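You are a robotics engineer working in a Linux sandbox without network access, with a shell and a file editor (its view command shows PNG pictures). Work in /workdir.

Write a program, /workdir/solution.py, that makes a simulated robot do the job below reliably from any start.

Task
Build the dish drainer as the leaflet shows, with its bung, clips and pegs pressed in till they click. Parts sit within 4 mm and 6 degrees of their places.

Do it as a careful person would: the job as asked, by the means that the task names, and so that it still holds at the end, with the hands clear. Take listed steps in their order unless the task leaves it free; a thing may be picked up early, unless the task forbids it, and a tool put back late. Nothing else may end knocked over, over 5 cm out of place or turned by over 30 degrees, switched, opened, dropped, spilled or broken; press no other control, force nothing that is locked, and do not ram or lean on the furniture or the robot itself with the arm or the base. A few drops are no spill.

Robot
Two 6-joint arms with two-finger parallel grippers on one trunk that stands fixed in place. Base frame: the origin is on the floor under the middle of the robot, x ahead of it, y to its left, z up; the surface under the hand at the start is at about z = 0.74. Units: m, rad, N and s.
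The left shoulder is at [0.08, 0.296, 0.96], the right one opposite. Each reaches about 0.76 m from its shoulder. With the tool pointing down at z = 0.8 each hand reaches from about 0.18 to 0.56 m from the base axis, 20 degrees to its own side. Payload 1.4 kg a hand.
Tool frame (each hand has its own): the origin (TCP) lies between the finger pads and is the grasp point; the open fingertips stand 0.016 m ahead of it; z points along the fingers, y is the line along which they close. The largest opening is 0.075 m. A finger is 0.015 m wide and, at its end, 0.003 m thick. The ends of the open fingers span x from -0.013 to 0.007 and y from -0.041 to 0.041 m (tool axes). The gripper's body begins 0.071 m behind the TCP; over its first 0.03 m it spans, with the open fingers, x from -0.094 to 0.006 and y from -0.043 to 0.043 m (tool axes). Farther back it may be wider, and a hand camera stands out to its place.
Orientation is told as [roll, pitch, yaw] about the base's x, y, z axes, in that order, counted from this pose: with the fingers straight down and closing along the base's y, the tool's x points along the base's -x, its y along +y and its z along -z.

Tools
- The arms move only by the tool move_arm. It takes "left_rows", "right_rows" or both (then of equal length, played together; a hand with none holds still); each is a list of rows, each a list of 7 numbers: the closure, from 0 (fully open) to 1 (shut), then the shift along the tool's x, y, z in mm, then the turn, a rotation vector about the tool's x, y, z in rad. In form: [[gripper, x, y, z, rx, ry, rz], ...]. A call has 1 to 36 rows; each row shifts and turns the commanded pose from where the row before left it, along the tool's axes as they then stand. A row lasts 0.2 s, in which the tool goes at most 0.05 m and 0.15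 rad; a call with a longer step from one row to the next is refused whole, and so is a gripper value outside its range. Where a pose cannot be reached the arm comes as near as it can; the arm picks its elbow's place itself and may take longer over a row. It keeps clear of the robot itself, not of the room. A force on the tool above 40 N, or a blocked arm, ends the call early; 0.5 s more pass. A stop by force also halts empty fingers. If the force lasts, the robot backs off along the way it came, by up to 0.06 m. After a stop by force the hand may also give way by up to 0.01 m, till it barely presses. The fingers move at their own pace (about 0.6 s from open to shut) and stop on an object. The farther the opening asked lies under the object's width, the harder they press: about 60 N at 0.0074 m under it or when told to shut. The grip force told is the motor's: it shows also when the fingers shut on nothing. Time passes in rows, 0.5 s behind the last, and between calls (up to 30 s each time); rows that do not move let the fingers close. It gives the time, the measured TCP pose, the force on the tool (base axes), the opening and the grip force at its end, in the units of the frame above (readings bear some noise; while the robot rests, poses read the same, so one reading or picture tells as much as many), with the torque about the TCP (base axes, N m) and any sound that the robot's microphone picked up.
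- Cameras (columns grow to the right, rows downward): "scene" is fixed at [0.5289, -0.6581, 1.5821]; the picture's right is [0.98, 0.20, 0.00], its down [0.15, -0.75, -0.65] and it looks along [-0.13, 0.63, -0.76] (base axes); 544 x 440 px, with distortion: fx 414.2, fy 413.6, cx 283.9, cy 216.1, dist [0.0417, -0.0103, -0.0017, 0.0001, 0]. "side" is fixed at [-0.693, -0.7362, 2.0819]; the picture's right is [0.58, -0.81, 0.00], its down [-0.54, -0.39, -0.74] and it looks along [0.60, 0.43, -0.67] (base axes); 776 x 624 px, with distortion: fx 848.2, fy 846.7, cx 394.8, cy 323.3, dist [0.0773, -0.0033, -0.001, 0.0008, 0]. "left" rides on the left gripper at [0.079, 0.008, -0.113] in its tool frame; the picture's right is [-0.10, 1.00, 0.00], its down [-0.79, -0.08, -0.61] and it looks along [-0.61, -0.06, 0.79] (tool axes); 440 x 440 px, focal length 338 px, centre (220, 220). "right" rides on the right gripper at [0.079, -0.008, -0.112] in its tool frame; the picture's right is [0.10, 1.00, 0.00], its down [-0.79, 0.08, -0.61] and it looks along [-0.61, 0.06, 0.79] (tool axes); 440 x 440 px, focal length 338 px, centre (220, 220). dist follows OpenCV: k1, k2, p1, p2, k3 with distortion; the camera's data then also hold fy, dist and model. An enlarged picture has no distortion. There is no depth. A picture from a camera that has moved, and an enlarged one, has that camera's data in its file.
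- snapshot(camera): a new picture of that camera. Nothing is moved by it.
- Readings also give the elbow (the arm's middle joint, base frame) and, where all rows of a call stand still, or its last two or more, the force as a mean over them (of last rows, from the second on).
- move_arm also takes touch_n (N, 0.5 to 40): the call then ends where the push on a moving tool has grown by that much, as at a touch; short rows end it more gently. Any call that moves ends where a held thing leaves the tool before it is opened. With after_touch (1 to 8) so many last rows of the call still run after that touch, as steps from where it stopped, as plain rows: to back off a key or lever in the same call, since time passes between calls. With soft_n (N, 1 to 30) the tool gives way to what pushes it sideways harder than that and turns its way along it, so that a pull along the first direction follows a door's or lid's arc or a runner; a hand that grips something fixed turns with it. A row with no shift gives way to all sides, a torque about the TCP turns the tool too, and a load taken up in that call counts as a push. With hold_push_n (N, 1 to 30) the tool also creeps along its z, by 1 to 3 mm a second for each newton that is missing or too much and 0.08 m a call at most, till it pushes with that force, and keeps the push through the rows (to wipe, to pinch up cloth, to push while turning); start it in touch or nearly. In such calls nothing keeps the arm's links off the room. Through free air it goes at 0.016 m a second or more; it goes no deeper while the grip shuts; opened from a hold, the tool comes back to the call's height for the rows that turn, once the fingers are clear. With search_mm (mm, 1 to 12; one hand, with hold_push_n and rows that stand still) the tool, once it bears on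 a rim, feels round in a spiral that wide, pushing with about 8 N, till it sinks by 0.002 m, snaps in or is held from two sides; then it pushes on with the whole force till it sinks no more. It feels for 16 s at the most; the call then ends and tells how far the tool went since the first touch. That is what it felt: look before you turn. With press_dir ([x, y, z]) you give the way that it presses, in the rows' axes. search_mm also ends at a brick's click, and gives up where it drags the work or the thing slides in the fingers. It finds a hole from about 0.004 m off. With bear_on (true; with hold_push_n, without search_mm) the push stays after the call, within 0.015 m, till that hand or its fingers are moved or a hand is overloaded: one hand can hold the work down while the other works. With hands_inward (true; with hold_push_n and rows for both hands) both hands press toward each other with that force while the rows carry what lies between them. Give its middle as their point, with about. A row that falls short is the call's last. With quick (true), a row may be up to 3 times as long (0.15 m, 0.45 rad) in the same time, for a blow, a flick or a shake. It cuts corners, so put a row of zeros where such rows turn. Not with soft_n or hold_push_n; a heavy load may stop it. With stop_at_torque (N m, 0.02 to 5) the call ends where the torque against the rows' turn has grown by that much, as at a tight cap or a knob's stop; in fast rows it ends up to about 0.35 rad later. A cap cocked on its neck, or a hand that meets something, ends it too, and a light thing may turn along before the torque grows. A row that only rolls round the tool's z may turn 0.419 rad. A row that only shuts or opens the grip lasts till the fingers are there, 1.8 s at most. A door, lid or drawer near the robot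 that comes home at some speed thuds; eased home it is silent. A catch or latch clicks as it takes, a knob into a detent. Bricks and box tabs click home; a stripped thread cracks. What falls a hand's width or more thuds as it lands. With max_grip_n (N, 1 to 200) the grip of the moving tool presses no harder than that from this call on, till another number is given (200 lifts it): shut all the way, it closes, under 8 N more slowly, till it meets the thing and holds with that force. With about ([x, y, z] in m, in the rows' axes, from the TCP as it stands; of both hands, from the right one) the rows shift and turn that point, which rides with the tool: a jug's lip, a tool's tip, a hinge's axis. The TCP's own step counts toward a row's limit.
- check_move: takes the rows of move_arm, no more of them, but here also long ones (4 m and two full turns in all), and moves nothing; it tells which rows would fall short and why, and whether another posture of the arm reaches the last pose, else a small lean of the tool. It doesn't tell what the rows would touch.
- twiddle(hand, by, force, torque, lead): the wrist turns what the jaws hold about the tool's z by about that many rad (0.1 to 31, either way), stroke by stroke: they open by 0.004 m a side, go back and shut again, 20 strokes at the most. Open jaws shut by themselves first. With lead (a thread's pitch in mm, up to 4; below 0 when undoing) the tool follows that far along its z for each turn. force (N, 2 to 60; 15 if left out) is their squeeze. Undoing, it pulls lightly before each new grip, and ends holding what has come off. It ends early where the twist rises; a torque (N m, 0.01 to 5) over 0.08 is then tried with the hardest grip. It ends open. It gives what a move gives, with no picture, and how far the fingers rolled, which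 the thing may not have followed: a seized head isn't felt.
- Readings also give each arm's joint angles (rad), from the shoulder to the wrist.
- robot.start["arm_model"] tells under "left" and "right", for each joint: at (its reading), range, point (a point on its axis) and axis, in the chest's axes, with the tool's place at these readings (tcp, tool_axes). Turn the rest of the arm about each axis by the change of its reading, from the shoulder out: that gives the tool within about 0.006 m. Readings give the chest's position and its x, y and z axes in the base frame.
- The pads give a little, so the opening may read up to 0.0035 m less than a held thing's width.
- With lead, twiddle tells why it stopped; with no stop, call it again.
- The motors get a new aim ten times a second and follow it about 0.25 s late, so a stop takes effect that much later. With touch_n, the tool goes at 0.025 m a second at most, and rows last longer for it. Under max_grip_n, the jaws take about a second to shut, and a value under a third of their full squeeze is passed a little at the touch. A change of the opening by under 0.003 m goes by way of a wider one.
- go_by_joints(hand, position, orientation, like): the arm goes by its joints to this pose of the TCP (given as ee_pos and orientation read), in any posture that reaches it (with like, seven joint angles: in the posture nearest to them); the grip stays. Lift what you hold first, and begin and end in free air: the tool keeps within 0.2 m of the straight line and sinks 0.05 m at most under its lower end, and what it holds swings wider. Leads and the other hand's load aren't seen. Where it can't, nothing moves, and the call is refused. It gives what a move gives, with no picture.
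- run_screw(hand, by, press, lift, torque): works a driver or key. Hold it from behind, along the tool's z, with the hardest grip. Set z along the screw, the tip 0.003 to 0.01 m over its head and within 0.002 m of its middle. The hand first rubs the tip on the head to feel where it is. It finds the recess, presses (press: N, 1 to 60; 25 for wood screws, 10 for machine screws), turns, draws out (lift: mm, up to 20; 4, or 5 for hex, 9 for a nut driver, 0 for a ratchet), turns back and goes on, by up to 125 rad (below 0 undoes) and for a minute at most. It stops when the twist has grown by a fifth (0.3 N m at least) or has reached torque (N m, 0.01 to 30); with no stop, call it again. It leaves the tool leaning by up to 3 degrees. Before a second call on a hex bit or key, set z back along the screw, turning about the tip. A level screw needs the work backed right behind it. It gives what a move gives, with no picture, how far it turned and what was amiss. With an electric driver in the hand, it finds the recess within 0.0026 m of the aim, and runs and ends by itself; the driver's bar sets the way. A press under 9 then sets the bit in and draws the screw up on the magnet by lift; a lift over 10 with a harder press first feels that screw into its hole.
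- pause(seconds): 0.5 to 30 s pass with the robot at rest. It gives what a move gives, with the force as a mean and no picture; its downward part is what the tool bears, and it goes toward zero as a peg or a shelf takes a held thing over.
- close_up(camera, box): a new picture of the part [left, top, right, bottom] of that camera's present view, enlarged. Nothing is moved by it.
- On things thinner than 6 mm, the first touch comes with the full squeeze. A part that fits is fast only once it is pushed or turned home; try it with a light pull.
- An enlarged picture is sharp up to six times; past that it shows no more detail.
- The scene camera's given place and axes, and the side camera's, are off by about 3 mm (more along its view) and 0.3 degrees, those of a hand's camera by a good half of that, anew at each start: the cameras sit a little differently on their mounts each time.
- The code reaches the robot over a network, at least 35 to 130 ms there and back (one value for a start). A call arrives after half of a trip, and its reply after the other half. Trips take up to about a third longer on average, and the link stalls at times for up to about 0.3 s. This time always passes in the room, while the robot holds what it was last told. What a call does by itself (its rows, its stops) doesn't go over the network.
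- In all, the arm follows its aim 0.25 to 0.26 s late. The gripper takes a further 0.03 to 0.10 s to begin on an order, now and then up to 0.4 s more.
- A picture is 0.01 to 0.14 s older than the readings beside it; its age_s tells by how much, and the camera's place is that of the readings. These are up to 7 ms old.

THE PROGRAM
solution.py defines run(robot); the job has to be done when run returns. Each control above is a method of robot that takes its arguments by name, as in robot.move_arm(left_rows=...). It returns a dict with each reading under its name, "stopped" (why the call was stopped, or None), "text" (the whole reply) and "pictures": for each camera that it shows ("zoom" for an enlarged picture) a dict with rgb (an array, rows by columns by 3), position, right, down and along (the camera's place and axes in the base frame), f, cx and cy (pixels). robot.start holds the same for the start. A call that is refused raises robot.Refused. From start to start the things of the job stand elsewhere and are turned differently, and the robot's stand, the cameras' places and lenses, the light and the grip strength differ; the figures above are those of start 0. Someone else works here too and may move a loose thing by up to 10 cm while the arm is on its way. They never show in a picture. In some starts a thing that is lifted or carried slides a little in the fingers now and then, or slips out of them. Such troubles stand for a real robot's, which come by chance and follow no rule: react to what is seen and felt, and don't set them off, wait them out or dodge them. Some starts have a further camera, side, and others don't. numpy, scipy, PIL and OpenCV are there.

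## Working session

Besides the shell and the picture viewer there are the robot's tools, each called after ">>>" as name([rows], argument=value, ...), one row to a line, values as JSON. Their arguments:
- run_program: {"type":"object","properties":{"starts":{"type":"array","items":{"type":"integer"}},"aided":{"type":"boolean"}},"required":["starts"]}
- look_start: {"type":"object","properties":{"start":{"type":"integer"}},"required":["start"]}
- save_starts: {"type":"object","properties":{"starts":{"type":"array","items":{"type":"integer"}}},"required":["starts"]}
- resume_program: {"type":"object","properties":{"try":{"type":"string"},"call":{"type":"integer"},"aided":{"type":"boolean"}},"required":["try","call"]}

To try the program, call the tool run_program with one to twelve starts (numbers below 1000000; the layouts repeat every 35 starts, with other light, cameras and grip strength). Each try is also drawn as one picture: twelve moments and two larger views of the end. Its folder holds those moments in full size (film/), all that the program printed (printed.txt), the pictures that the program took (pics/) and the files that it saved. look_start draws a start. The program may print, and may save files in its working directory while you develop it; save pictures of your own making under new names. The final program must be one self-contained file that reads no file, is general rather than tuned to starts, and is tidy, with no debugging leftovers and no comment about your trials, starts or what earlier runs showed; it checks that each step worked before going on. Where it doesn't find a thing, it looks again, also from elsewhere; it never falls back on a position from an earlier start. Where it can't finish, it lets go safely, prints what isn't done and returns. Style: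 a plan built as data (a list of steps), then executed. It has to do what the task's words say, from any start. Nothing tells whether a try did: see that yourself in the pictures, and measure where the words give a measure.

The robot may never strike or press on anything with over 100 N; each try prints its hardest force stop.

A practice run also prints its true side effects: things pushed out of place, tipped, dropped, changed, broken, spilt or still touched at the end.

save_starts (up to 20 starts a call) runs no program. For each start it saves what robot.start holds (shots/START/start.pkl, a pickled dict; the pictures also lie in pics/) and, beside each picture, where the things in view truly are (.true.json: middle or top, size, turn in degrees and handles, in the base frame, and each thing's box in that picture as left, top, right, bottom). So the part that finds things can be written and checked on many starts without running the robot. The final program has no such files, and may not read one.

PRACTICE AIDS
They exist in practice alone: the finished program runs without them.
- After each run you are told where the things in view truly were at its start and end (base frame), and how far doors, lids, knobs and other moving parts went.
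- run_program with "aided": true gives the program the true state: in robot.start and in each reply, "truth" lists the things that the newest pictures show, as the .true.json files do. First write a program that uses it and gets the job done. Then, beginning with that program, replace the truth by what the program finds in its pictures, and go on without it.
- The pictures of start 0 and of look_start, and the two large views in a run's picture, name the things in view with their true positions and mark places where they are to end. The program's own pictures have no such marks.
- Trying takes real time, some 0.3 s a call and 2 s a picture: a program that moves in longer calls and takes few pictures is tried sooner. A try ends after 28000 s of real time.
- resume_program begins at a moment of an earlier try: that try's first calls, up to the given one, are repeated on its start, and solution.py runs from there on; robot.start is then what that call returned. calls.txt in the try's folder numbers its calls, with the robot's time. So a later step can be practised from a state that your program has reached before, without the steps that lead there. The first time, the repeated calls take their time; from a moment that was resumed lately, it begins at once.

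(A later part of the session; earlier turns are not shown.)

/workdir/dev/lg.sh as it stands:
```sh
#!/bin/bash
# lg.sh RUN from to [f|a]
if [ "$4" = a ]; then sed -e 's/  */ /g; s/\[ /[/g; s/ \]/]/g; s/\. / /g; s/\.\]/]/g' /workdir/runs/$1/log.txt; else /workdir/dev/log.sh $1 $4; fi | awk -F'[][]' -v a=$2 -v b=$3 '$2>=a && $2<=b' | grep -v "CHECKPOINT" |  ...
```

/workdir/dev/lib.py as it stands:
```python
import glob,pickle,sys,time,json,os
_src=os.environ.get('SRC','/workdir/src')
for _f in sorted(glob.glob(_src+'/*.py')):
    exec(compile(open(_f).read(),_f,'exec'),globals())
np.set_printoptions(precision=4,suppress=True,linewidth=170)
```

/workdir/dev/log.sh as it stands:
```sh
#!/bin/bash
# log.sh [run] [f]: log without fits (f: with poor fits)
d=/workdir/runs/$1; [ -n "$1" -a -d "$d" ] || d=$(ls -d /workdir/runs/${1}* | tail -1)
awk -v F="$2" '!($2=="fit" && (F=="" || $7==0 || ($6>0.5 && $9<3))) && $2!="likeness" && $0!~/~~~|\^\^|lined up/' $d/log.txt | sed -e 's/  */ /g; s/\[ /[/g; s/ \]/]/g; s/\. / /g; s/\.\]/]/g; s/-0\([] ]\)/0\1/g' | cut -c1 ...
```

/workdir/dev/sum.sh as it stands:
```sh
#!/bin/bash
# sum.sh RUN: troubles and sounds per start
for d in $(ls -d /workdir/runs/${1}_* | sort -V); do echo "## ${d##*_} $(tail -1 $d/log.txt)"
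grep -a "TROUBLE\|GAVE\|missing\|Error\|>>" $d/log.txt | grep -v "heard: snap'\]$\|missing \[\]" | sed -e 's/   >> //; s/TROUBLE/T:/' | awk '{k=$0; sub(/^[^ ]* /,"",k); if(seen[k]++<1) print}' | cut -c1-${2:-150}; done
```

>>> run_program(starts=[7,9,10,11,12,13,14,15,16,19,20,21])

```text
start 7: the program ran to its end; ended at 1136 s after 801 calls; force stops 0; side effects: dr wall is still touched; picture: runs/031_start7/film.png
truly, at the start (base frame, m): rack side middle [0.506, -0.131, 0.808], turned -93.0 degrees; rack side middle [0.502, -0.196, 0.808], turned -93.0 degrees; rack rod middle [0.366, 0.5, 0.761], turned -95.0 degrees; rack rod middle [0.406, 0.496, 0.761], turned -95.0 degrees; rack rod middle [0.446, 0.492, 0.761], turned -95.0 degrees; rack rod middle [0.485, 0.489, 0.761], turned -95.0 degrees; rack rod middle [0.526, 0.485, 0.761], turned -95.0 degrees; rack rod middle [0.566, 0.482, 0.761], turned -95.0 degrees; rack rod middle [0.605, 0.478, 0.761], turned -95.0 degrees; cutlery pot middle [0.581, -0.327, 0.786], turned -96.0 degrees; pot divider middle [0.339, -0.247, 0.798], turned -93.0 degrees; drain bung middle [0.263, -0.09, 0.752], turned -90.0 degrees; long clip middle [0.301, 0.276, 0.749], turned -6.0 degrees; handle clip middle [0.358, 0.28, 0.765], turned -31.0 degrees; long clip middle [0.328, 0.12, 0.749], turned -43.0 degrees; handle clip middle [0.312, -0.034, 0.765], turned -16.0 degrees
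truly, at the end (base frame, m): rack side middle [0.509, 0.238, 0.805], turned -90.0 degrees; rack side middle [0.509, 0.03, 0.805], turned -90.0 degrees; rack rod middle [0.511, 0.135, 0.787], turned 90.0 degrees; rack rod middle [0.485, 0.135, 0.787], turned 90.0 degrees; rack rod middle [0.458, 0.135, 0.787], turned 90.0 degrees; rack rod middle [0.432, 0.135, 0.787], turned 90.0 degrees; rack rod middle [0.587, 0.135, 0.857], turned 90.0 degrees; rack rod middle [0.563, 0.135, 0.857], turned 90.0 degrees; rack rod middle [0.539, 0.131, 0.857], turned 90.0 degrees; cutlery pot middle [0.508, 0.279, 0.789], turned 90.0 degrees; pot divider middle [0.515, 0.279, 0.802], turned -90.0 degrees; drain bung middle [0.465, 0.135, 0.758], turned 142.0 degrees; long clip middle [0.471, 0.239, 0.795], turned -90.0 degrees; handle clip middle [0.563, 0.03, 0.881], turned -90.0 degrees; long clip middle [0.471, 0.03, 0.795], turned -90.0 degrees; handle clip middle [0.563, 0.236, 0.881], turned 89.0 degrees
lib.Trouble: go_by_joints was refused: it found no way there; nothing moved

start 9: the program ran to its end; ended at 219 s after 150 calls; force stops 0; side effects: none; picture: runs/031_start9/film.png
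truly, at the start (base frame, m): rack side middle [0.452, -0.149, 0.808], turned -91.0 degrees; rack side middle [0.45, -0.214, 0.808], turned -91.0 degrees; rack rod middle [0.35, 0.444, 0.761], turned -85.0 degrees; rack rod middle [0.39, 0.448, 0.761], turned -85.0 degrees; rack rod middle [0.43, 0.451, 0.761], turned -85.0 degrees; rack rod middle [0.469, 0.455, 0.761], turned -85.0 degrees; rack rod middle [0.242, 0.498, 0.746], turned 88.0 degrees; rack rod middle [0.55, 0.462, 0.761], turned -85.0 degrees; rack rod middle [0.637, 0.532, 0.75], turned -121.0 degrees; cutlery pot middle [0.522, -0.414, 0.782], turned -117.0 degrees; pot divider middle [0.289, -0.27, 0.798], turned -91.0 degrees; drain bung middle [0.26, 0.095, 0.752], turned 90.0 degrees; long clip middle [0.254, 0.197, 0.749], turned 0.0 degrees; handle clip middle [0.295, 0.305, 0.765], turned -3.0 degrees; long clip middle [0.265, 0.01, 0.749], turned 35.0 degrees; handle clip middle [0.311, 0.212, 0.765], turned -157.0 degrees
truly, at the end (base frame, m): rack side middle [0.46, 0.19, 0.805], turned -90.0 degrees; rack side middle [0.449, -0.213, 0.808], turned -91.0 degrees; rack rod middle [0.35, 0.444, 0.761], turned -85.0 degrees; rack rod middle [0.39, 0.448, 0.761], turned -85.0 degrees; rack rod middle [0.43, 0.451, 0.761], turned -85.0 degrees; rack rod middle [0.469, 0.455, 0.761], turned -85.0 degrees; rack rod middle [0.242, 0.498, 0.746], turned 88.0 degrees; rack rod middle [0.55, 0.462, 0.761], turned -85.0 degrees; rack rod middle [0.637, 0.532, 0.75], turned -121.0 degrees; cutlery pot middle [0.522, -0.414, 0.782], turned -117.0 degrees; pot divider middle [0.288, -0.269, 0.798], turned -91.0 degrees; drain bung middle [0.415, 0.085, 0.758], turned 83.0 degrees; long clip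 middle [0.254, 0.197, 0.749], turned 0.0 degrees; handle clip middle [0.295, 0.305, 0.765], turned -3.0 degrees; long clip middle [0.265, 0.01, 0.749], turned 35.0 degrees; handle clip middle [0.311, 0.212, 0.765], turned -157.0 degrees

start 10: the program ran to its end; ended at 1342 s after 925 calls; force stops 0; side effects: none; picture: runs/031_start10/film.png
truly, at the start (base frame, m): rack side middle [0.549, -0.333, 0.808], turned -106.0 degrees; rack side middle [0.531, -0.395, 0.808], turned -106.0 degrees; rack rod middle [0.282, 0.306, 0.746], turned 105.0 degrees; rack rod middle [0.417, 0.314, 0.761], turned -91.0 degrees; rack rod middle [0.457, 0.313, 0.761], turned -91.0 degrees; rack rod middle [0.495, 0.312, 0.761], turned -91.0 degrees; rack rod middle [0.537, 0.311, 0.761], turned -91.0 degrees; rack rod middle [0.577, 0.31, 0.761], turned -91.0 degrees; rack rod middle [0.617, 0.31, 0.761], turned -91.0 degrees; cutlery pot middle [0.374, -0.335, 0.79], turned 76.0 degrees; pot divider middle [0.361, -0.41, 0.798], turned -106.0 degrees; drain bung middle [0.288, -0.124, 0.752], turned -124.0 degrees; long clip middle [0.307, 0.098, 0.749], turned -122.0 degrees; handle clip middle [0.281, -0.005, 0.765], turned 112.0 degrees; long clip middle [0.345, -0.146, 0.749], turned 171.0 degrees; handle clip middle [0.358, -0.024, 0.765], turned 33.0 degrees
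truly, at the end (base frame, m): rack side middle [0.509, -0.12, 0.805], turned -90.0 degrees; rack side middle [0.509, 0.09, 0.805], turned -90.0 degrees; rack rod middle [0.458, -0.015, 0.787], turned 90.0 degrees; rack rod middle [0.51, -0.015, 0.787], turned 90.0 degrees; rack rod middle [0.484, -0.015, 0.787], turned 90.0 degrees; rack rod middle [0.432, -0.015, 0.787], turned 90.0 degrees; rack rod middle [0.587, -0.013, 0.857], turned 90.0 degrees; rack rod middle [0.563, -0.013, 0.857], turned 90.0 degrees; rack rod middle [0.539, -0.013, 0.857], turned -90.0 degrees; cutlery pot middle [0.51, 0.129, 0.787], turned -90.0 degrees; pot divider middle [0.51, 0.129, 0.799], turned 90.0 degrees; drain bung middle [0.465, -0.015, 0.758], turned -87.0 degrees; long clip middle [0.471, 0.09, 0.795], turned -90.0 degrees; handle clip middle [0.563, 0.09, 0.881], turned -90.0 degrees; long clip middle [0.471, -0.12, 0.795], turned 90.0 degrees; handle clip middle [0.563, -0.119, 0.881], turned -91.0 degrees

start 11: the program ran to its end; ended at 635 s after 411 calls; force stops 0; side effects: none; picture: runs/031_start11/film.png
truly, at the start (base frame, m): rack side middle [0.471, -0.117, 0.808], turned -90.0 degrees; rack side middle [0.471, -0.182, 0.808], turned -90.0 degrees; rack rod middle [0.339, 0.571, 0.746], turned 73.0 degrees; rack rod middle [0.425, 0.481, 0.761], turned -92.0 degrees; rack rod middle [0.465, 0.48, 0.761], turned -92.0 degrees; rack rod middle [0.504, 0.478, 0.761], turned -92.0 degrees; rack rod middle [0.545, 0.477, 0.761], turned -92.0 degrees; rack rod middle [0.585, 0.475, 0.761], turned -92.0 degrees; rack rod middle [0.692, 0.503, 0.75], turned 43.0 degrees; cutlery pot middle [0.553, -0.354, 0.782], turned -84.0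 degrees; pot divider middle [0.311, -0.241, 0.798], turned -90.0 degrees; drain bung middle [0.333, 0.049, 0.752], turned 114.0 degrees; long clip middle [0.34, 0.346, 0.749], turned -119.0 degrees; handle clip middle [0.356, 0.199, 0.765], turned -152.0 degrees; long clip middle [0.292, 0.175, 0.749], turned 4.0 degrees; handle clip middle [0.307, -0.055, 0.765], turned 97.0 degrees
truly, at the end (base frame, m): rack side middle [0.509, 0.239, 0.805], turned -90.0 degrees; rack side middle [0.51, 0.03, 0.805], turned -90.0 degrees; rack rod middle [0.459, 0.134, 0.787], turned -90.0 degrees; rack rod middle [0.511, 0.135, 0.787], turned 90.0 degrees; rack rod middle [0.484, 0.134, 0.787], turned 90.0 degrees; rack rod middle [0.433, 0.135, 0.787], turned 90.0 degrees; rack rod middle [0.587, 0.134, 0.857], turned 90.0 degrees; rack rod middle [0.563, 0.133, 0.857], turned 90.0 degrees; rack rod middle [0.692, 0.503, 0.75], turned 43.0 degrees; cutlery pot middle [0.553, -0.354, 0.782], turned -84.0 degrees; pot divider middle [0.311, -0.241, 0.798], turned -90.0 degrees; drain bung middle [0.465, 0.134, 0.758], turned -67.0 degrees; long clip middle [0.472, 0.03, 0.795], turned -90.0 degrees; handle clip middle [0.356, 0.199, 0.765], turned -152.0 degrees; long clip middle [0.471, 0.239, 0.795], turned 90.0 degrees; handle clip middle [0.307, -0.055, 0.765], turned 97.0 degrees

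start 12: the program ran to its end; ended at 1392 s after 965 calls; force stops 0; side effects: none; picture: runs/031_start12/film.png
truly, at the start (base frame, m): rack side middle [0.387, -0.272, 0.808], turned -90.0 degrees; rack side middle [0.387, -0.337, 0.808], turned -90.0 degrees; rack rod middle [0.256, 0.409, 0.75], turned -76.0 degrees; rack rod middle [0.342, 0.348, 0.761], turned -86.0 degrees; rack rod middle [0.382, 0.35, 0.761], turned -86.0 degrees; rack rod middle [0.42, 0.353, 0.761], turned -86.0 degrees; rack rod middle [0.461, 0.355, 0.761], turned -86.0 degrees; rack rod middle [0.501, 0.358, 0.761], turned -86.0 degrees; rack rod middle [0.576, 0.426, 0.746], turned 103.0 degrees; cutlery pot middle [0.683, -0.274, 0.782], turned -88.0 degrees; pot divider middle [0.227, -0.398, 0.798], turned -90.0 degrees; drain bung middle [0.243, 0.209, 0.752], turned 113.0 degrees; long clip middle [0.219, -0.028, 0.749], turned -130.0 degrees; handle clip middle [0.258, 0.123, 0.765], turned -167.0 degrees; long clip middle [0.192, 0.081, 0.749], turned 2.0 degrees; handle clip middle [0.233, -0.15, 0.765], turned 155.0 degrees
truly, at the end (base frame, m): rack side middle [0.409, 0.09, 0.805], turned -90.0 degrees; rack side middle [0.41, -0.12, 0.805], turned -90.0 degrees; rack rod middle [0.463, -0.014, 0.857], turned 90.0 degrees; rack rod middle [0.41, -0.015, 0.787], turned 90.0 degrees; rack rod middle [0.384, -0.015, 0.787], turned 90.0 degrees; rack rod middle [0.359, -0.016, 0.787], turned 90.0 degrees; rack rod middle [0.333, -0.015, 0.787], turned 90.0 degrees; rack rod middle [0.488, -0.014, 0.857], turned 90.0 degrees; rack rod middle [0.439, -0.014, 0.857], turned -90.0 degrees; cutlery pot middle [0.409, 0.129, 0.787], turned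 90.0 degrees; pot divider middle [0.205, -0.106, 0.741], turned -92.0 degrees; drain bung middle [0.365, -0.015, 0.758], turned -179.0 degrees; long clip middle [0.372, -0.12, 0.795], turned -90.0 degrees; handle clip middle [0.464, -0.12, 0.881], turned 90.0 degrees; long clip middle [0.371, 0.09, 0.795], turned 90.0 degrees; handle clip middle [0.463, 0.091, 0.881], turned -90.0 degrees

start 13: the program ran to its end; ended at 1644 s after 1177 calls; force stops 0; side effects: none; picture: runs/031_start13/film.png
truly, at the start (base frame, m): rack side middle [0.466, -0.25, 0.808], turned -82.0 degrees; rack side middle [0.475, -0.314, 0.808], turned -82.0 degrees; rack rod middle [0.264, 0.326, 0.761], turned -79.0 degrees; rack rod middle [0.303, 0.333, 0.761], turned -79.0 degrees; rack rod middle [0.342, 0.34, 0.761], turned -79.0 degrees; rack rod middle [0.38, 0.348, 0.761], turned -79.0 degrees; rack rod middle [0.677, 0.296, 0.746], turned -100.0 degrees; rack rod middle [0.46, 0.363, 0.761], turned -79.0 degrees; rack rod middle [0.5, 0.37, 0.761], turned -79.0 degrees; cutlery pot middle [0.417, -0.514, 0.782], turned 131.0 degrees; pot divider middle [0.325, -0.396, 0.798], turned -82.0 degrees; drain bung middle [0.293, -0.146, 0.752], turned 133.0 degrees; long clip middle [0.218, 0.089, 0.749], turned -180.0 degrees; handle clip middle [0.288, 0.109, 0.765], turned -146.0 degrees; long clip middle [0.242, -0.064, 0.749], turned -140.0 degrees; handle clip middle [0.328, -0.044, 0.765], turned 6.0 degrees
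truly, at the end (base frame, m): rack side middle [0.461, 0.09, 0.805], turned -90.0 degrees; rack side middle [0.46, -0.12, 0.805], turned -90.0 degrees; rack rod middle [0.514, -0.012, 0.857], turned -90.0 degrees; rack rod middle [0.41, -0.016, 0.787], turned -90.0 degrees; rack rod middle [0.462, -0.016, 0.787], turned -90.0 degrees; rack rod middle [0.436, -0.016, 0.787], turned -90.0 degrees; rack rod middle [0.49, -0.012, 0.857], turned -90.0 degrees; rack rod middle [0.384, -0.016, 0.787], turned -90.0 degrees; rack rod middle [0.538, -0.012, 0.857], turned -90.0 degrees; cutlery pot middle [0.46, 0.13, 0.787], turned 90.0 degrees; pot divider middle [0.46, 0.13, 0.799], turned 90.0 degrees; drain bung middle [0.416, -0.015, 0.758], turned -48.0 degrees; long clip middle [0.423, 0.09, 0.795], turned -90.0 degrees; handle clip middle [0.515, 0.09, 0.881], turned -90.0 degrees; long clip middle [0.422, -0.12, 0.795], turned 90.0 degrees; handle clip middle [0.514, -0.119, 0.881], turned -90.0 degrees

start 14: the program ran to its end; ended at 47 s after 43 calls; force stops 0; side effects: none; picture: runs/031_start14/film.png
truly, at the start (base frame, m): rack side middle [0.481, -0.258, 0.808], turned -92.0 degrees; rack side middle [0.478, -0.323, 0.808], turned -92.0 degrees; rack rod middle [0.4, 0.32, 0.761], turned -83.0 degrees; rack rod middle [0.44, 0.325, 0.761], turned -83.0 degrees; rack rod middle [0.48, 0.33, 0.761], turned -83.0 degrees; rack rod middle [0.518, 0.334, 0.761], turned -83.0 degrees; rack rod middle [0.559, 0.339, 0.761], turned -83.0 degrees; rack rod middle [0.599, 0.344, 0.761], turned -83.0 degrees; rack rod middle [0.727, 0.356, 0.75], turned 165.0 degrees; cutlery pot middle [0.491, -0.489, 0.782], turned -32.0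 degrees; pot divider middle [0.316, -0.377, 0.798], turned -92.0 degrees; drain bung middle [0.361, -0.181, 0.752], turned 127.0 degrees; long clip middle [0.307, 0.198, 0.749], turned 179.0 degrees; handle clip middle [0.305, 0.069, 0.765], turned -34.0 degrees; long clip middle [0.28, -0.161, 0.749], turned -28.0 degrees; handle clip middle [0.369, -0.109, 0.765], turned -180.0 degrees
truly, at the end (base frame, m): rack side middle [0.481, -0.258, 0.808], turned -92.0 degrees; rack side middle [0.478, -0.323, 0.808], turned -92.0 degrees; rack rod middle [0.4, 0.32, 0.761], turned -83.0 degrees; rack rod middle [0.44, 0.325, 0.761], turned -83.0 degrees; rack rod middle [0.48, 0.33, 0.761], turned -83.0 degrees; rack rod middle [0.518, 0.334, 0.761], turned -83.0 degrees; rack rod middle [0.559, 0.339, 0.761], turned -83.0 degrees; rack rod middle [0.599, 0.344, 0.761], turned -83.0 degrees; rack rod middle [0.727, 0.356, 0.75], turned 165.0 degrees; cutlery pot middle [0.491, -0.489, 0.782], turned -32.0 degrees; pot divider middle [0.316, -0.377, 0.798], turned -92.0 degrees; drain bung middle [0.361, -0.181, 0.752], turned 127.0 degrees; long clip middle [0.307, 0.198, 0.749], turned 179.0 degrees; handle clip middle [0.305, 0.069, 0.765], turned -34.0 degrees; long clip middle [0.28, -0.161, 0.749], turned -28.0 degrees; handle clip middle [0.369, -0.109, 0.765], turned -180.0 degrees

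start 15: the program ran to its end; ended at 1038 s after 700 calls; force stops 0; side effects: none; picture: runs/031_start15/film.png
truly, at the start (base frame, m): rack side middle [0.491, -0.252, 0.808], turned -83.0 degrees; rack side middle [0.5, -0.316, 0.808], turned -83.0 degrees; rack rod middle [0.287, 0.337, 0.746], turned 84.0 degrees; rack rod middle [0.384, 0.358, 0.761], turned -92.0 degrees; rack rod middle [0.424, 0.357, 0.761], turned -92.0 degrees; rack rod middle [0.463, 0.356, 0.761], turned -92.0 degrees; rack rod middle [0.504, 0.354, 0.761], turned -92.0 degrees; rack rod middle [0.544, 0.353, 0.761], turned -92.0 degrees; rack rod middle [0.584, 0.352, 0.761], turned -92.0 degrees; cutlery pot middle [0.272, -0.277, 0.787], turned 3.0 degrees; pot divider middle [0.349, -0.397, 0.798], turned -83.0 degrees; drain bung middle [0.398, -0.48, 0.752], turned 115.0 degrees; long clip middle [0.332, 0.159, 0.749], turned 103.0 degrees; handle clip middle [0.333, 0.048, 0.765], turned 0.0 degrees; long clip middle [0.29, 0.068, 0.749], turned -14.0 degrees; handle clip middle [0.318, -0.146, 0.765], turned -30.0 degrees
truly, at the end (base frame, m): rack side middle [0.509, 0.089, 0.805], turned -90.0 degrees; rack side middle [0.51, -0.12, 0.805], turned -90.0 degrees; rack rod middle [0.458, -0.016, 0.787], turned -90.0 degrees; rack rod middle [0.511, -0.016, 0.787], turned 90.0 degrees; rack rod middle [0.484, -0.016, 0.787], turned 90.0 degrees; rack rod middle [0.432, -0.016, 0.787], turned 90.0 degrees; rack rod middle [0.588, -0.015, 0.857], turned 90.0 degrees; rack rod middle [0.563, -0.016, 0.857], turned 90.0 degrees; rack rod middle [0.539, -0.016, 0.857], turned 90.0 degrees; cutlery pot middle [0.509, 0.131, 0.787], turned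 90.0 degrees; pot divider middle [0.509, 0.131, 0.799], turned 90.0 degrees; drain bung middle [0.465, -0.015, 0.758], turned -5.0 degrees; long clip middle [0.472, 0.089, 0.795], turned 90.0 degrees; handle clip middle [0.564, -0.12, 0.881], turned -89.0 degrees; long clip middle [0.472, -0.12, 0.795], turned -90.0 degrees; handle clip middle [0.563, 0.089, 0.881], turned 90.0 degrees

start 16: the program ran to its end; ended at 1155 s after 772 calls; force stops 0; side effects: none; picture: runs/031_start16/film.png
truly, at the start (base frame, m): rack side middle [0.523, -0.265, 0.808], turned -90.0 degrees; rack side middle [0.524, -0.33, 0.808], turned -90.0 degrees; rack rod middle [0.387, 0.325, 0.761], turned -85.0 degrees; rack rod middle [0.427, 0.329, 0.761], turned -85.0 degrees; rack rod middle [0.317, 0.305, 0.746], turned 97.0 degrees; rack rod middle [0.505, 0.335, 0.761], turned -85.0 degrees; rack rod middle [0.547, 0.338, 0.761], turned -85.0 degrees; rack rod middle [0.707, 0.334, 0.746], turned -82.0 degrees; rack rod middle [0.626, 0.345, 0.761], turned -85.0 degrees; cutlery pot middle [0.396, -0.514, 0.782], turned 64.0 degrees; pot divider middle [0.364, -0.39, 0.798], turned -90.0 degrees; drain bung middle [0.343, -0.034, 0.752], turned 4.0 degrees; long clip middle [0.387, 0.043, 0.749], turned 7.0 degrees; handle clip middle [0.404, -0.168, 0.765], turned -177.0 degrees; long clip middle [0.358, -0.138, 0.749], turned -177.0 degrees; handle clip middle [0.319, -0.132, 0.765], turned -180.0 degrees
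truly, at the end (base frame, m): rack side middle [0.559, -0.12, 0.805], turned -90.0 degrees; rack side middle [0.56, 0.09, 0.805], turned -90.0 degrees; rack rod middle [0.561, -0.015, 0.787], turned -90.0 degrees; rack rod middle [0.534, -0.016, 0.787], turned -90.0 degrees; rack rod middle [0.482, -0.016, 0.787], turned 90.0 degrees; rack rod middle [0.508, -0.015, 0.787], turned -90.0 degrees; rack rod middle [0.638, -0.015, 0.857], turned -90.0 degrees; rack rod middle [0.589, -0.015, 0.857], turned 90.0 degrees; rack rod middle [0.613, -0.015, 0.857], turned 90.0 degrees; cutlery pot middle [0.559, 0.131, 0.787], turned 90.0 degrees; pot divider middle [0.559, 0.131, 0.799], turned 90.0 degrees; drain bung middle [0.515, -0.015, 0.758], turned -34.0 degrees; long clip middle [0.522, 0.09, 0.795], turned 90.0 degrees; handle clip middle [0.614, 0.09, 0.881], turned -90.0 degrees; long clip middle [0.521, -0.12, 0.795], turned 90.0 degrees; handle clip middle [0.613, -0.12, 0.881], turned 91.0 degrees

start 19: the program ran to its end; ended at 1171 s after 785 calls; force stops 0; side effects: none; picture: runs/031_start19/film.png
truly, at the start (base frame, m): rack side middle [0.49, -0.165, 0.808], turned -90.0 degrees; rack side middle [0.49, -0.23, 0.808], turned -90.0 degrees; rack rod middle [0.303, 0.535, 0.75], turned -85.0 degrees; rack rod middle [0.373, 0.443, 0.761], turned -101.0 degrees; rack rod middle [0.412, 0.435, 0.761], turned -101.0 degrees; rack rod middle [0.45, 0.428, 0.761], turned -101.0 degrees; rack rod middle [0.491, 0.42, 0.761], turned -101.0 degrees; rack rod middle [0.53, 0.412, 0.761], turned -101.0 degrees; rack rod middle [0.706, 0.418, 0.746], turned -54.0 degrees; cutlery pot middle [0.382, -0.413, 0.782], turned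 -59.0 degrees; pot divider middle [0.33, -0.29, 0.798], turned -90.0 degrees; drain bung middle [0.328, 0.032, 0.752], turned -146.0 degrees; long clip middle [0.334, 0.122, 0.749], turned 64.0 degrees; handle clip middle [0.326, 0.217, 0.765], turned -15.0 degrees; long clip middle [0.304, -0.061, 0.749], turned 25.0 degrees; handle clip middle [0.375, 0.029, 0.765], turned -1.0 degrees
truly, at the end (base frame, m): rack side middle [0.51, 0.19, 0.805], turned -90.0 degrees; rack side middle [0.509, -0.02, 0.805], turned -90.0 degrees; rack rod middle [0.484, 0.085, 0.787], turned 90.0 degrees; rack rod middle [0.511, 0.085, 0.787], turned 90.0 degrees; rack rod middle [0.458, 0.085, 0.787], turned 90.0 degrees; rack rod middle [0.432, 0.085, 0.787], turned 90.0 degrees; rack rod middle [0.588, 0.085, 0.857], turned 90.0 degrees; rack rod middle [0.563, 0.085, 0.857], turned 90.0 degrees; rack rod middle [0.539, 0.085, 0.857], turned 90.0 degrees; cutlery pot middle [0.509, 0.231, 0.787], turned 90.0 degrees; pot divider middle [0.509, 0.231, 0.799], turned -90.0 degrees; drain bung middle [0.465, 0.085, 0.758], turned -139.0 degrees; long clip middle [0.472, 0.19, 0.795], turned 90.0 degrees; handle clip middle [0.564, 0.191, 0.881], turned 90.0 degrees; long clip middle [0.471, -0.02, 0.795], turned -90.0 degrees; handle clip middle [0.563, -0.02, 0.881], turned 90.0 degrees

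start 20: the program ran to its end; ended at 2041 s after 1448 calls; force stops 0; side effects: none; picture: runs/031_start20/film.png
truly, at the start (base frame, m): rack side middle [0.591, -0.234, 0.808], turned -102.0 degrees; rack side middle [0.578, -0.297, 0.808], turned -102.0 degrees; rack rod middle [0.279, 0.381, 0.746], turned -85.0 degrees; rack rod middle [0.363, 0.429, 0.761], turned -92.0 degrees; rack rod middle [0.403, 0.428, 0.761], turned -92.0 degrees; rack rod middle [0.441, 0.427, 0.761], turned -92.0 degrees; rack rod middle [0.711, 0.431, 0.746], turned 74.0 degrees; rack rod middle [0.523, 0.425, 0.761], turned -92.0 degrees; rack rod middle [0.563, 0.423, 0.761], turned -92.0 degrees; cutlery pot middle [0.41, -0.201, 0.79], turned -26.0 degrees; pot divider middle [0.409, -0.323, 0.798], turned -102.0 degrees; drain bung middle [0.262, 0.092, 0.752], turned 95.0 degrees; long clip middle [0.271, 0.186, 0.749], turned -7.0 degrees; handle clip middle [0.345, 0.135, 0.765], turned -116.0 degrees; long clip middle [0.324, 0.039, 0.749], turned -4.0 degrees; handle clip middle [0.361, 0.033, 0.765], turned 5.0 degrees
truly, at the end (base frame, m): rack side middle [0.508, -0.021, 0.805], turned -90.0 degrees; rack side middle [0.507, 0.189, 0.805], turned -90.0 degrees; rack rod middle [0.279, 0.381, 0.746], turned -85.0 degrees; rack rod middle [0.508, 0.085, 0.787], turned 90.0 degrees; rack rod middle [0.322, 0.428, 0.761], turned -91.0 degrees; rack rod middle [0.347, 0.413, 0.767], turned -89.0 degrees; rack rod middle [0.711, 0.431, 0.746], turned 74.0 degrees; rack rod middle [0.403, 0.423, 0.761], turned -92.0 degrees; rack rod middle [0.562, 0.423, 0.761], turned -91.0 degrees; cutlery pot middle [0.41, -0.201, 0.79], turned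 -26.0 degrees; pot divider middle [0.409, -0.323, 0.798], turned -102.0 degrees; drain bung middle [0.463, 0.083, 0.758], turned 120.0 degrees; long clip middle [0.271, 0.186, 0.749], turned -7.0 degrees; handle clip middle [0.345, 0.135, 0.765], turned -116.0 degrees; long clip middle [0.324, 0.039, 0.749], turned -4.0 degrees; handle clip middle [0.361, 0.033, 0.765], turned 5.0 degrees

start 21: the program ran to its end; ended at 1233 s after 796 calls; force stops 0; side effects: none; picture: runs/031_start21/film.png
truly, at the start (base frame, m): rack side middle [0.568, -0.192, 0.808], turned -91.0 degrees; rack side middle [0.566, -0.257, 0.808], turned -91.0 degrees; rack rod middle [0.316, 0.432, 0.761], turned -93.0 degrees; rack rod middle [0.356, 0.43, 0.761], turned -93.0 degrees; rack rod middle [0.396, 0.429, 0.761], turned -93.0 degrees; rack rod middle [0.435, 0.427, 0.761], turned -93.0 degrees; rack rod middle [0.476, 0.425, 0.761], turned -93.0 degrees; rack rod middle [0.516, 0.423, 0.761], turned -93.0 degrees; rack rod middle [0.643, 0.392, 0.75], turned 155.0 degrees; cutlery pot middle [0.405, -0.198, 0.79], turned 102.0 degrees; pot divider middle [0.405, -0.313, 0.798], turned -91.0 degrees; drain bung middle [0.278, 0.04, 0.752], turned 152.0 degrees; long clip middle [0.317, 0.17, 0.749], turned -7.0 degrees; handle clip middle [0.365, 0.136, 0.765], turned 1.0 degrees; long clip middle [0.315, -0.108, 0.749], turned 113.0 degrees; handle clip middle [0.36, 0.014, 0.765], turned -22.0 degrees
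truly, at the end (base frame, m): rack side middle [0.51, -0.02, 0.805], turned -90.0 degrees; rack side middle [0.51, 0.19, 0.805], turned -90.0 degrees; rack rod middle [0.511, 0.084, 0.787], turned 90.0 degrees; rack rod middle [0.485, 0.085, 0.787], turned 90.0 degrees; rack rod middle [0.459, 0.084, 0.787], turned 90.0 degrees; rack rod middle [0.432, 0.084, 0.787], turned 90.0 degrees; rack rod middle [0.587, 0.085, 0.857], turned 90.0 degrees; rack rod middle [0.563, 0.085, 0.857], turned 90.0 degrees; rack rod middle [0.539, 0.085, 0.857], turned 90.0 degrees; cutlery pot middle [0.51, 0.23, 0.787], turned -90.0 degrees; pot divider middle [0.51, 0.229, 0.799], turned -90.0 degrees; drain bung middle [0.465, 0.085, 0.758], turned 151.0 degrees; long clip middle [0.472, -0.02, 0.795], turned -90.0 degrees; handle clip middle [0.564, 0.191, 0.881], turned 90.0 degrees; long clip middle [0.472, 0.19, 0.795], turned 90.0 degrees; handle clip middle [0.564, -0.02, 0.881], turned -90.0 degrees
```

```bash
cd /workdir; dev/sum.sh 031 140; du -sh runs; df -h . | tail -1
```

```text
## start7 [799] real time 1954 cpu 129
[787] ['left hand out of reach, approached as far as the arm can: row 14 (row 14: joint 4 at its end (1 is at the shoulder); short by 0.007 
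[788] ['left hand out of reach, approached as far as the arm can: row 2 (row 2: joint 4 at its end (1 is at the shoulder); short by 0.006 m 
[794] ['left hand out of reach, approached as far as the arm can: row 1 (row 1: joint 4 at its end (1 is at the shoulder); short by 0.008 m 
[799] T: no way to seat the divider as it is held
[799] GAVE UP go_by_joints was refused: it found no way there; nothing moved
## start9 [150] real time 423 cpu 42
[93] T: no way to seat the side as it is held
[149] T: the side is not in its seat
[150] T: no side is within reach
[150] GAVE UP no side is within reach
## start10 [925] real time 2415 cpu 160
[658] T: no free way for the right arm
[818] T: the divider does not go in
## start11 [411] real time 1036 cpu 94
[410] T: the rod has to be taken another way
[411] T: no rod is within reach
[411] GAVE UP no rod is within reach
## start12 [965] real time 2263 cpu 183
[455] ['stopped in row 9 (left hand): the held thing left the tool; the commanded pose is now the measured one']
[455] T: the left arm was stopped on its way
[732] T: no free way for the right arm
[739] ["right hand out of reach, approached as far as the arm can: row 3 (row 3: the arm would meet the robot's body; short by 0.005 m and 0
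[742] ["right hand out of reach, approached as far as the arm can: row 1 (row 1: the arm can't take that pose from this posture; short by 0.
[743] ["right hand out of reach, approached as far as the arm can: row 1 (row 1: the arm would meet the robot's body; short by 0.003 m and 0
[784] T: no free way for the left arm
[790] ['stopped in row 12 (left hand): touch']
[821] T: the divider is not where it was
[929] missing ['divider0']
[929] T: no divider is within reach
[963] GAVE UP the divider is not where it was
## start13 [1177] real time 2863 cpu 219
[112] missing ['long_clip1']
[388] T: no long clip is within reach
[920] T: the divider does not go in
[984] ['stopped in row 11 (left hand): touch']
[1029] T: the divider has to be taken another way
[1049] T: no way to seat the divider as it is held
[1063] ['stopped in row 25 (right hand): touch']
## start14 [43] real time 132 cpu 28
[42] GAVE UP the tray is nowhere to be seen
## start15 [700] real time 1712 cpu 112
[622] ['heard: pop']
## start16 [772] real time 2051 cpu 147
## start19 [785] real time 1985 cpu 142
[285] T: the long clip is not where it was
[424] T: the rod is not where it was
## start20 [1448] real time 3515 cpu 315
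[93] T: the bung is not where it was
[103] T: the bung has to be taken another way
[371] T: the rod does not go in
[1013] ['stopped in row 4 (left hand): touch']
[1428] GAVE UP the rod does not go in
## start21 [796] real time 2144 cpu 128
[747] T: the divider has to be taken another way
32G	runs
/dev/vda        252G   34G   48G  42% /
```

```bash
cd /workdir; du -sh runs/031_start10/* | sort -h | tail -4; for d in runs/0[01]*_start* runs/02[0-8]_start*; do rm -rf $d/v; done; du -sh runs; dev/lg.sh 031_start14 0 50 a | cut -c1-150 | head -50
```

```text
17M	runs/031_start10/ck0866.pkl
17M	runs/031_start10/ck0925.pkl
121M	runs/031_start10/pics
121M	runs/031_start10/v
31G	runs
[3] fit 1 scene beam0 0.60 500 sur 1.5 e0.32 [-16.3 -0.1 -5] [-0 0.3 0]
[5] fit 2 scene tray0 0.22 500 sur 1.9 e0.11 [0.5 -6.2 1.4] [0.2 0.6 -1.2]
[6] fit 3 scene tray0 0.20 500 sur 1.7 e0.11 [0.8 0.2 3.9] [-0.6 -0.2 3.2]
[7] fit 4 scene tray0 0.17 500 sur 1.6 e0.13 [0.6 -1.6 -1.9] [0.5 0.2 -1.3]
[8] fit 5 scene tray0 0.21 500 sur 1.5 e0.09 [-2.7 9.7 -1] [-0.2 -0 0.6]
[9] fit 6 scene leaflet0 0.75 500 sur 4.0 e0.71 [5.5 5.1 2.3] [1.2 -0.7 0.3]
[9] likeness 0.51
[10] fit 7 scene holder0 0.17 500 sur 3.0 e0.13 [-14.8 13.4 1.1] [0.1 0.1 -14.1]
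[11] fit 8 scene holder0 0.13 500 sur 3.7 e0.09 [-0.6 11.9 -0.5] [-0 -0.5 11]
[12] fit 9 scene holder0 0.11 500 sur 2.2 e0.11 [-3.1 16.1 0.5] [0 -0.1 0.5]
[13] fit 10 scene holder0 0.14 500 sur 1.7 e0.11 [-16.2 -7.9 -4.5] [0.7 -0.1 -0.7]
[14] fit 11 scene cradle0 0.10 500 sur 1.6 e0.08 [9.2 4.9 4.5] [0.2 -0.5 6.2]
[15] fit 12 scene cradle0 0.15 500 sur 1.6 e0.09 [8.7 11.7 4.4] [-0.4 -0.6 1.3]
[16] fit 13 scene cradle0 0.13 500 sur 2.8 e0.10 [-9.5 -9.3 1.1] [-0.1 -0.4 -0.6]
[17] fit 14 scene cradle0 0.12 500 sur 2.8 e0.09 [15.2 6.3 -0.2] [-0.2 0.5 -8.3]
[19] fit 15 side tray0 0.13 500 sur 3.6 e0.01 [-7.3 12.8 3.7] [-0.3 0.1 -0]
[20] fit 16 side tray0 0.12 500 sur 2.0 e0.00 [1 -15.9 1.6] [0.3 -0.2 -4]
[21] fit 17 side tray0 0.14 500 sur 2.6 e0.07 [-4.4 17.1 -2.1] [-0 0 4.1]
[22] fit 18 side tray0 0.16 500 sur 3.2 e0.10 [8.3 -21.1 -1.2] [0.3 0 0.2]
[23] fit 19 side holder0 0.14 500 sur 2.0 e0.05 [0.3 2.9 0.5] [0.1 0.1 8]
[24] fit 20 side holder0 0.13 500 sur 2.9 e0.06 [-16.5 7.1 2.6] [0 0.2 6]
[25] fit 21 side holder0 0.10 500 sur 1.4 e0.10 [1.4 -2.8 -0] [0 0 6.7]
[26] fit 22 side holder0 0.09 500 sur 2.5 e0.06 [-5.4 3.2 -4.2] [0.4 0.2 2.3]
[27] fit 23 side cradle0 0.08 500 sur 0.3 e0.09 [-12.8 -5.1 -3] [0.3 0 3.7]
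[28] fit 24 side cradle0 0.10 500 sur 2.4 e0.11 [-17 -0.6 -2.1] [-0.1 -0.1 14.9]
[29] fit 25 side cradle0 0.08 500 sur 2.0 e0.08 [-8.1 -10.1 -2.2] [-0.3 -0 3.6]
[30] fit 26 side cradle0 0.08 500 sur 1.8 e0.08 [0 12.4 1.3] [-0 0.1 1.5]
[33] fit 27 left tray0 0.26 492 sur 3.6 e0.09 [9.8 -18.6 2.9] [0.3 0.6 -0.6]
[34] fit 28 left tray0 0.31 490 sur 4.2 e0.16 [-8 21.9 2.2] [-0.3 -0.8 -4.6]
[35] fit 29 left tray0 0.18 500 sur 2.3 e0.09 [-9.7 13.3 -0.2] [0.7 -0.9 -3.8]
[36] fit 30 left tray0 0.22 500 sur 2.9 e0.05 [10.9 -9.7 3.5] [0.3 0.5 -0.5]
[39] fit 31 left tray0 0.34 500 sur 3.0 e0.13 [-0.2 5.3 -1.6] [-0.9 -0.4 -6.6]
[40] fit 32 left tray0 0.33 500 sur 3.7 e0.11 [16.3 -5 4.8] [0.2 0.2 -2.7]
[41] fit 33 left tray0 0.23 500 sur 1.8 e0.07 [1.5 -12.1 -1.5] [0 0 1.7]
[42] fit 34 left tray0 0.13 500 sur 1.9 e0.14 [-8.6 -6.7 1.2] [0.2 -0 -4.6]
[42] GAVE UP the tray is nowhere to be seen
[43] UNDONE ['bung', 'side', 'side', 'rod', 'rod', 'rod', 'rod', 'long clip', 'long clip', 'rod', 'rod', 'rod', 'handle clip', 'handle clip', 'peg', '
[43] real time 132 cpu 28
```

View /workdir/runs/031_start14/film.png

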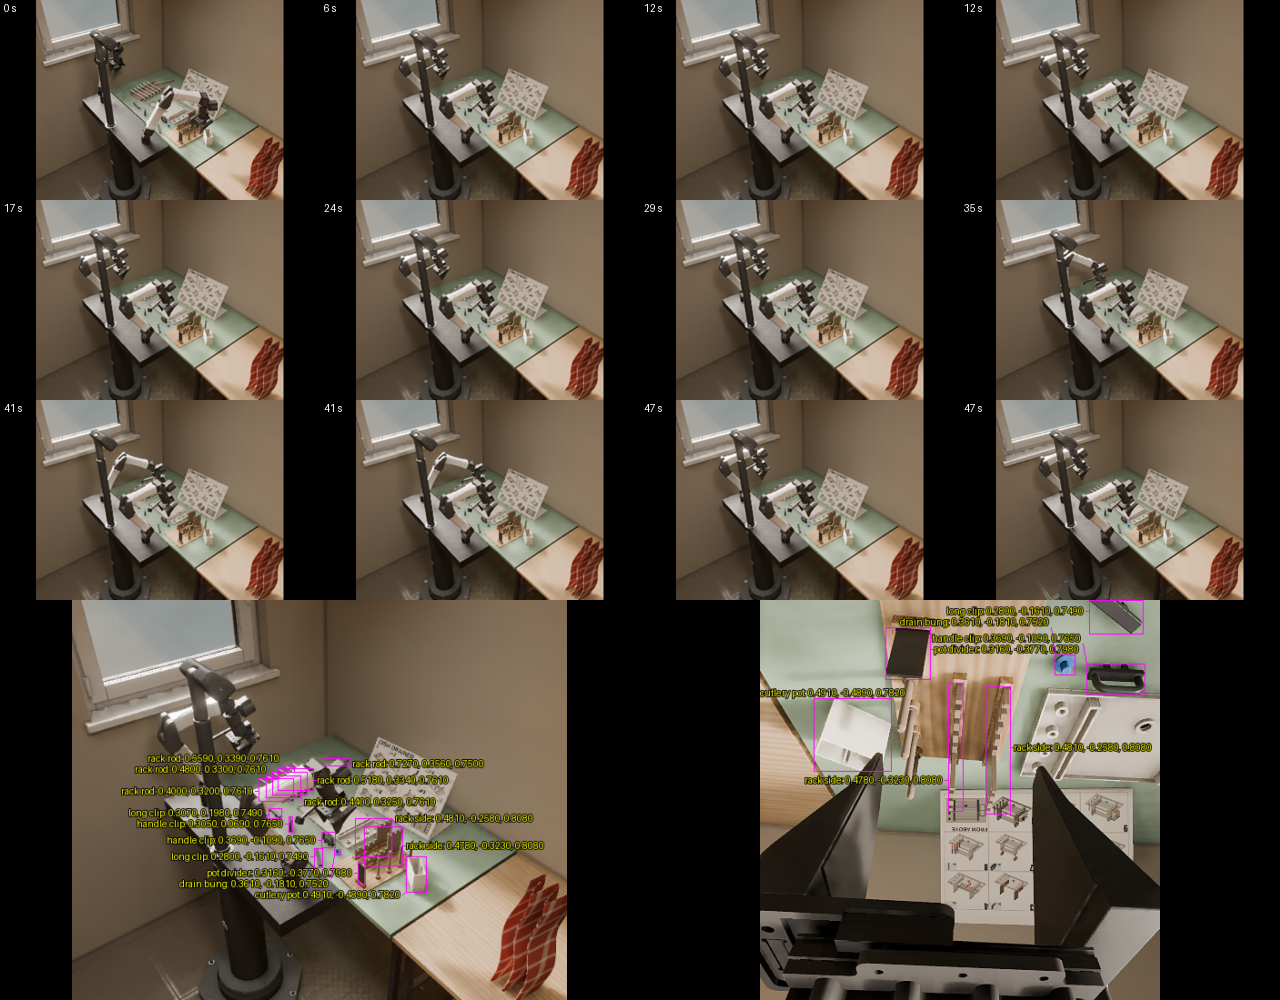

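```bash
cd /workdir/dev; cat show.py | head -30; python show.py 031_start14 3 0.8 1 2 7 11 15 27; cat ../src/d_wfind.py
```

```text
"""show.py RUN cols scale n n n : overlays of logged fits"""
from lib import *
from models import draw,save
from PIL import Image
import lib
def rundir(r): return '/workdir/runs/'+r if r and os.path.isdir('/workdir/runs/'+r) else sorted(glob.glob('/workdir/runs/%s*'%(r if r!='last' else '')))[-1]
def load(d): return {f['n']:f for f in pickle.load(open(d+'/fits.pkl','rb'))}
def viewof(d,f): return View(np.array(Image.open(d+'/v/%04d.png'%f['view'])).astype(np.float32),f['f'],f['centre'],f['camplace'])
def others(f): return [(FINGERS[l] if l in(-1,1) else lib.__dict__.get(l,POSTS),p) for l,p in f['others'] if l is not None]
if __name__=='__main__':
    d=rundir(sys.argv[1]); F=load(d); ims=[]; sc=float(sys.argv[3])
    for n in sys.argv[4:]:
        f=F[int(n.rstrip('r'))]; v=viewof(d,f); sh=KINDS[f['kind']].shape
        img=cv2.resize((255*(v.image/255)**.75).astype('uint8'),None,fx=sc,fy=sc,interpolation=cv2.INTER_AREA if sc<1 else cv2.INTER_CUBIC)
        if not n.endswith('r'): draw(v,[(sh,f['place'])]+others(f),img=img,scale=sc,most=700)
        cv2.putText(img,'%s %s %.2f'%(n,f['tag'],f['score']),(4,14),0,.45,(255,255,0)); ims.append(img)
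    save(ims,int(sys.argv[2]))

# ---------------------------------------------------------------- looking for things by colour and silhouette

def colour_maps(view):
    """For each material, how well each pixel suits it (0 to 1), judged against the table's colour."""
    logs = np.log(cv2.GaussianBlur(view.image, (0, 0), 0.9) + 8)

    def features(colour):
        red, green, blue = np.moveaxis(colour, -1, 0)
        return green - (red + blue) / 2, red - blue, (red + green + blue) / 3

    def above(value, limit, width):
        return (0.5 + 0.5 * np.tanh((value - limit) / width)).astype(np.float32)

    tint, warmth, light = features(logs)
    greenish = (tint > 0.07) & (abs(warmth - 0.1) < 0.22) & (light > 3.8)
    table = np.median(logs[greenish], 0) if greenish.mean() > 0.02 else np.median(light) + np.array([0.01, 0.07, -0.08])
    tint, warmth, light = features(logs - table)
    blue = above(-warmth, 0.4, 0.12)
    green = above(tint - 0.16 * np.maximum(warmth - 0.05, 0), -0.06, 0.025) * (1 - blue)
    green *= above(light, -1.0, 0.15)
    black = above(-light, 0.15, 0.15) * above(-warmth, -0.25, 0.08) * (1 - blue) * (1 - green)
    wood = above(warmth, 0.2, 0.07) * (1 - green)
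    grey = (1 - green) * (1 - blue) * above(-warmth, -0.3, 0.08)
    return {"table": green, "blue": blue, "black": black, "wood": wood, "steel": grey,
            "brown": wood * above(-light, 0.3, 0.25), "plastic": grey * above(light, -0.7, 0.2)}


def silhouette(scene, to_pixels, size, material=None):
    """The pixels that a scene of (shape, pose) covers; `to_pixels` projects points."""
    mask = np.zeros(size[::-1], np.uint8)
    for shape, place in scene:
        for solid in (solid for solid in shape.solids if material in (None, solid.material)):
            spots = to_pixels(apply(place, solid.corners))
            hull = cv2.convexHull(np.rint(np.clip(spots - 0.5, -2e4, 2e4) * 8).astype(np.int32))
            cv2.fillConvexPoly(mask, hull, 1, shift=3)
    return mask


class Search:
    """A picture laid flat on a level plane, in which a shape's silhouette is sought."""

    def __init__(self, view, suits, middle, half, height, step):
        """`suits` runs from -1 (not its colour) through 0 (hidden) to 1."""
        self.eye, self.height, self.step = view.place[:3, 3], height, step
        self.corner, self.size = np.array(middle[:2]) - half, np.rint(2 * np.ones(2) * half / step).astype(int)
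        cells = np.stack(np.meshgrid(*map(np.arange, self.size)), -1) + 0.5
        points = np.dstack([self.corner + cells * step, np.full(self.size[::-1], height)])
        spots = (view.project(apply(inverse(view.place), points)) - 0.5).astype(np.float32)
        self.flat = cv2.remap(suits, spots[..., 0], spots[..., 1], cv2.INTER_LINEAR, borderValue=0)

    def _to_cells(self, points):
        share = (self.eye[2] - self.height) / np.maximum(self.eye[2] - points[:, 2:], 0.02)
        return (self.eye[:2] + (points[:, :2] - self.eye[:2]) * share - self.corner) / self.step

    def best(self, shape, places, reach, rim):
        """Slide each pose by up to `reach` each way; gives the best (score, pose) of each, a perfect score being 1."""
        slide, ring = int(reach / self.step) + 1, max(2, round(rim / self.step))
        found = []
        for place in places:
            spots = self._to_cells(apply(place, shape.corners))
            low = np.floor(spots.min(0)).astype(int) - ring - 1
            size = np.ceil(spots.max(0)).astype(int) + ring + 1 - low
            if size.max() > 400:
                continue
            patch = cv2.getRectSubPix(self.flat, tuple((size + 2 * slide).tolist()), tuple(low + (size - 1) / 2))
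            inside = silhouette([(shape, place)], lambda points: self._to_cells(points) - low, size)
            around = cv2.dilate(inside, np.ones((2 * ring + 1,) * 2)) - inside
            pattern = (0.6 * inside / inside.sum() - 0.4 * around / around.sum()).astype(np.float32)
            _, score, _, at = cv2.minMaxLoc(cv2.matchTemplate(patch, pattern, cv2.TM_CCORR))
            found.append((score, shifted(place, np.r_[(np.array(at) - slide) * self.step, 0])))
        return found

    def spots(self, pitch, least_area):
        """Middles of the squares that hold enough of the colour."""
        cells = max(1, round(pitch / self.step))
        area = cv2.boxFilter((self.flat > 0.2).astype(np.float32), -1, (cells * 3 // 2,) * 2, normalize=False)
        rows, columns = np.nonzero(area[cells // 2::cells, cells // 2::cells] * self.step ** 2 > least_area)
        return self.corner + (np.c_[columns, rows] * cells + cells // 2) * self.step
```

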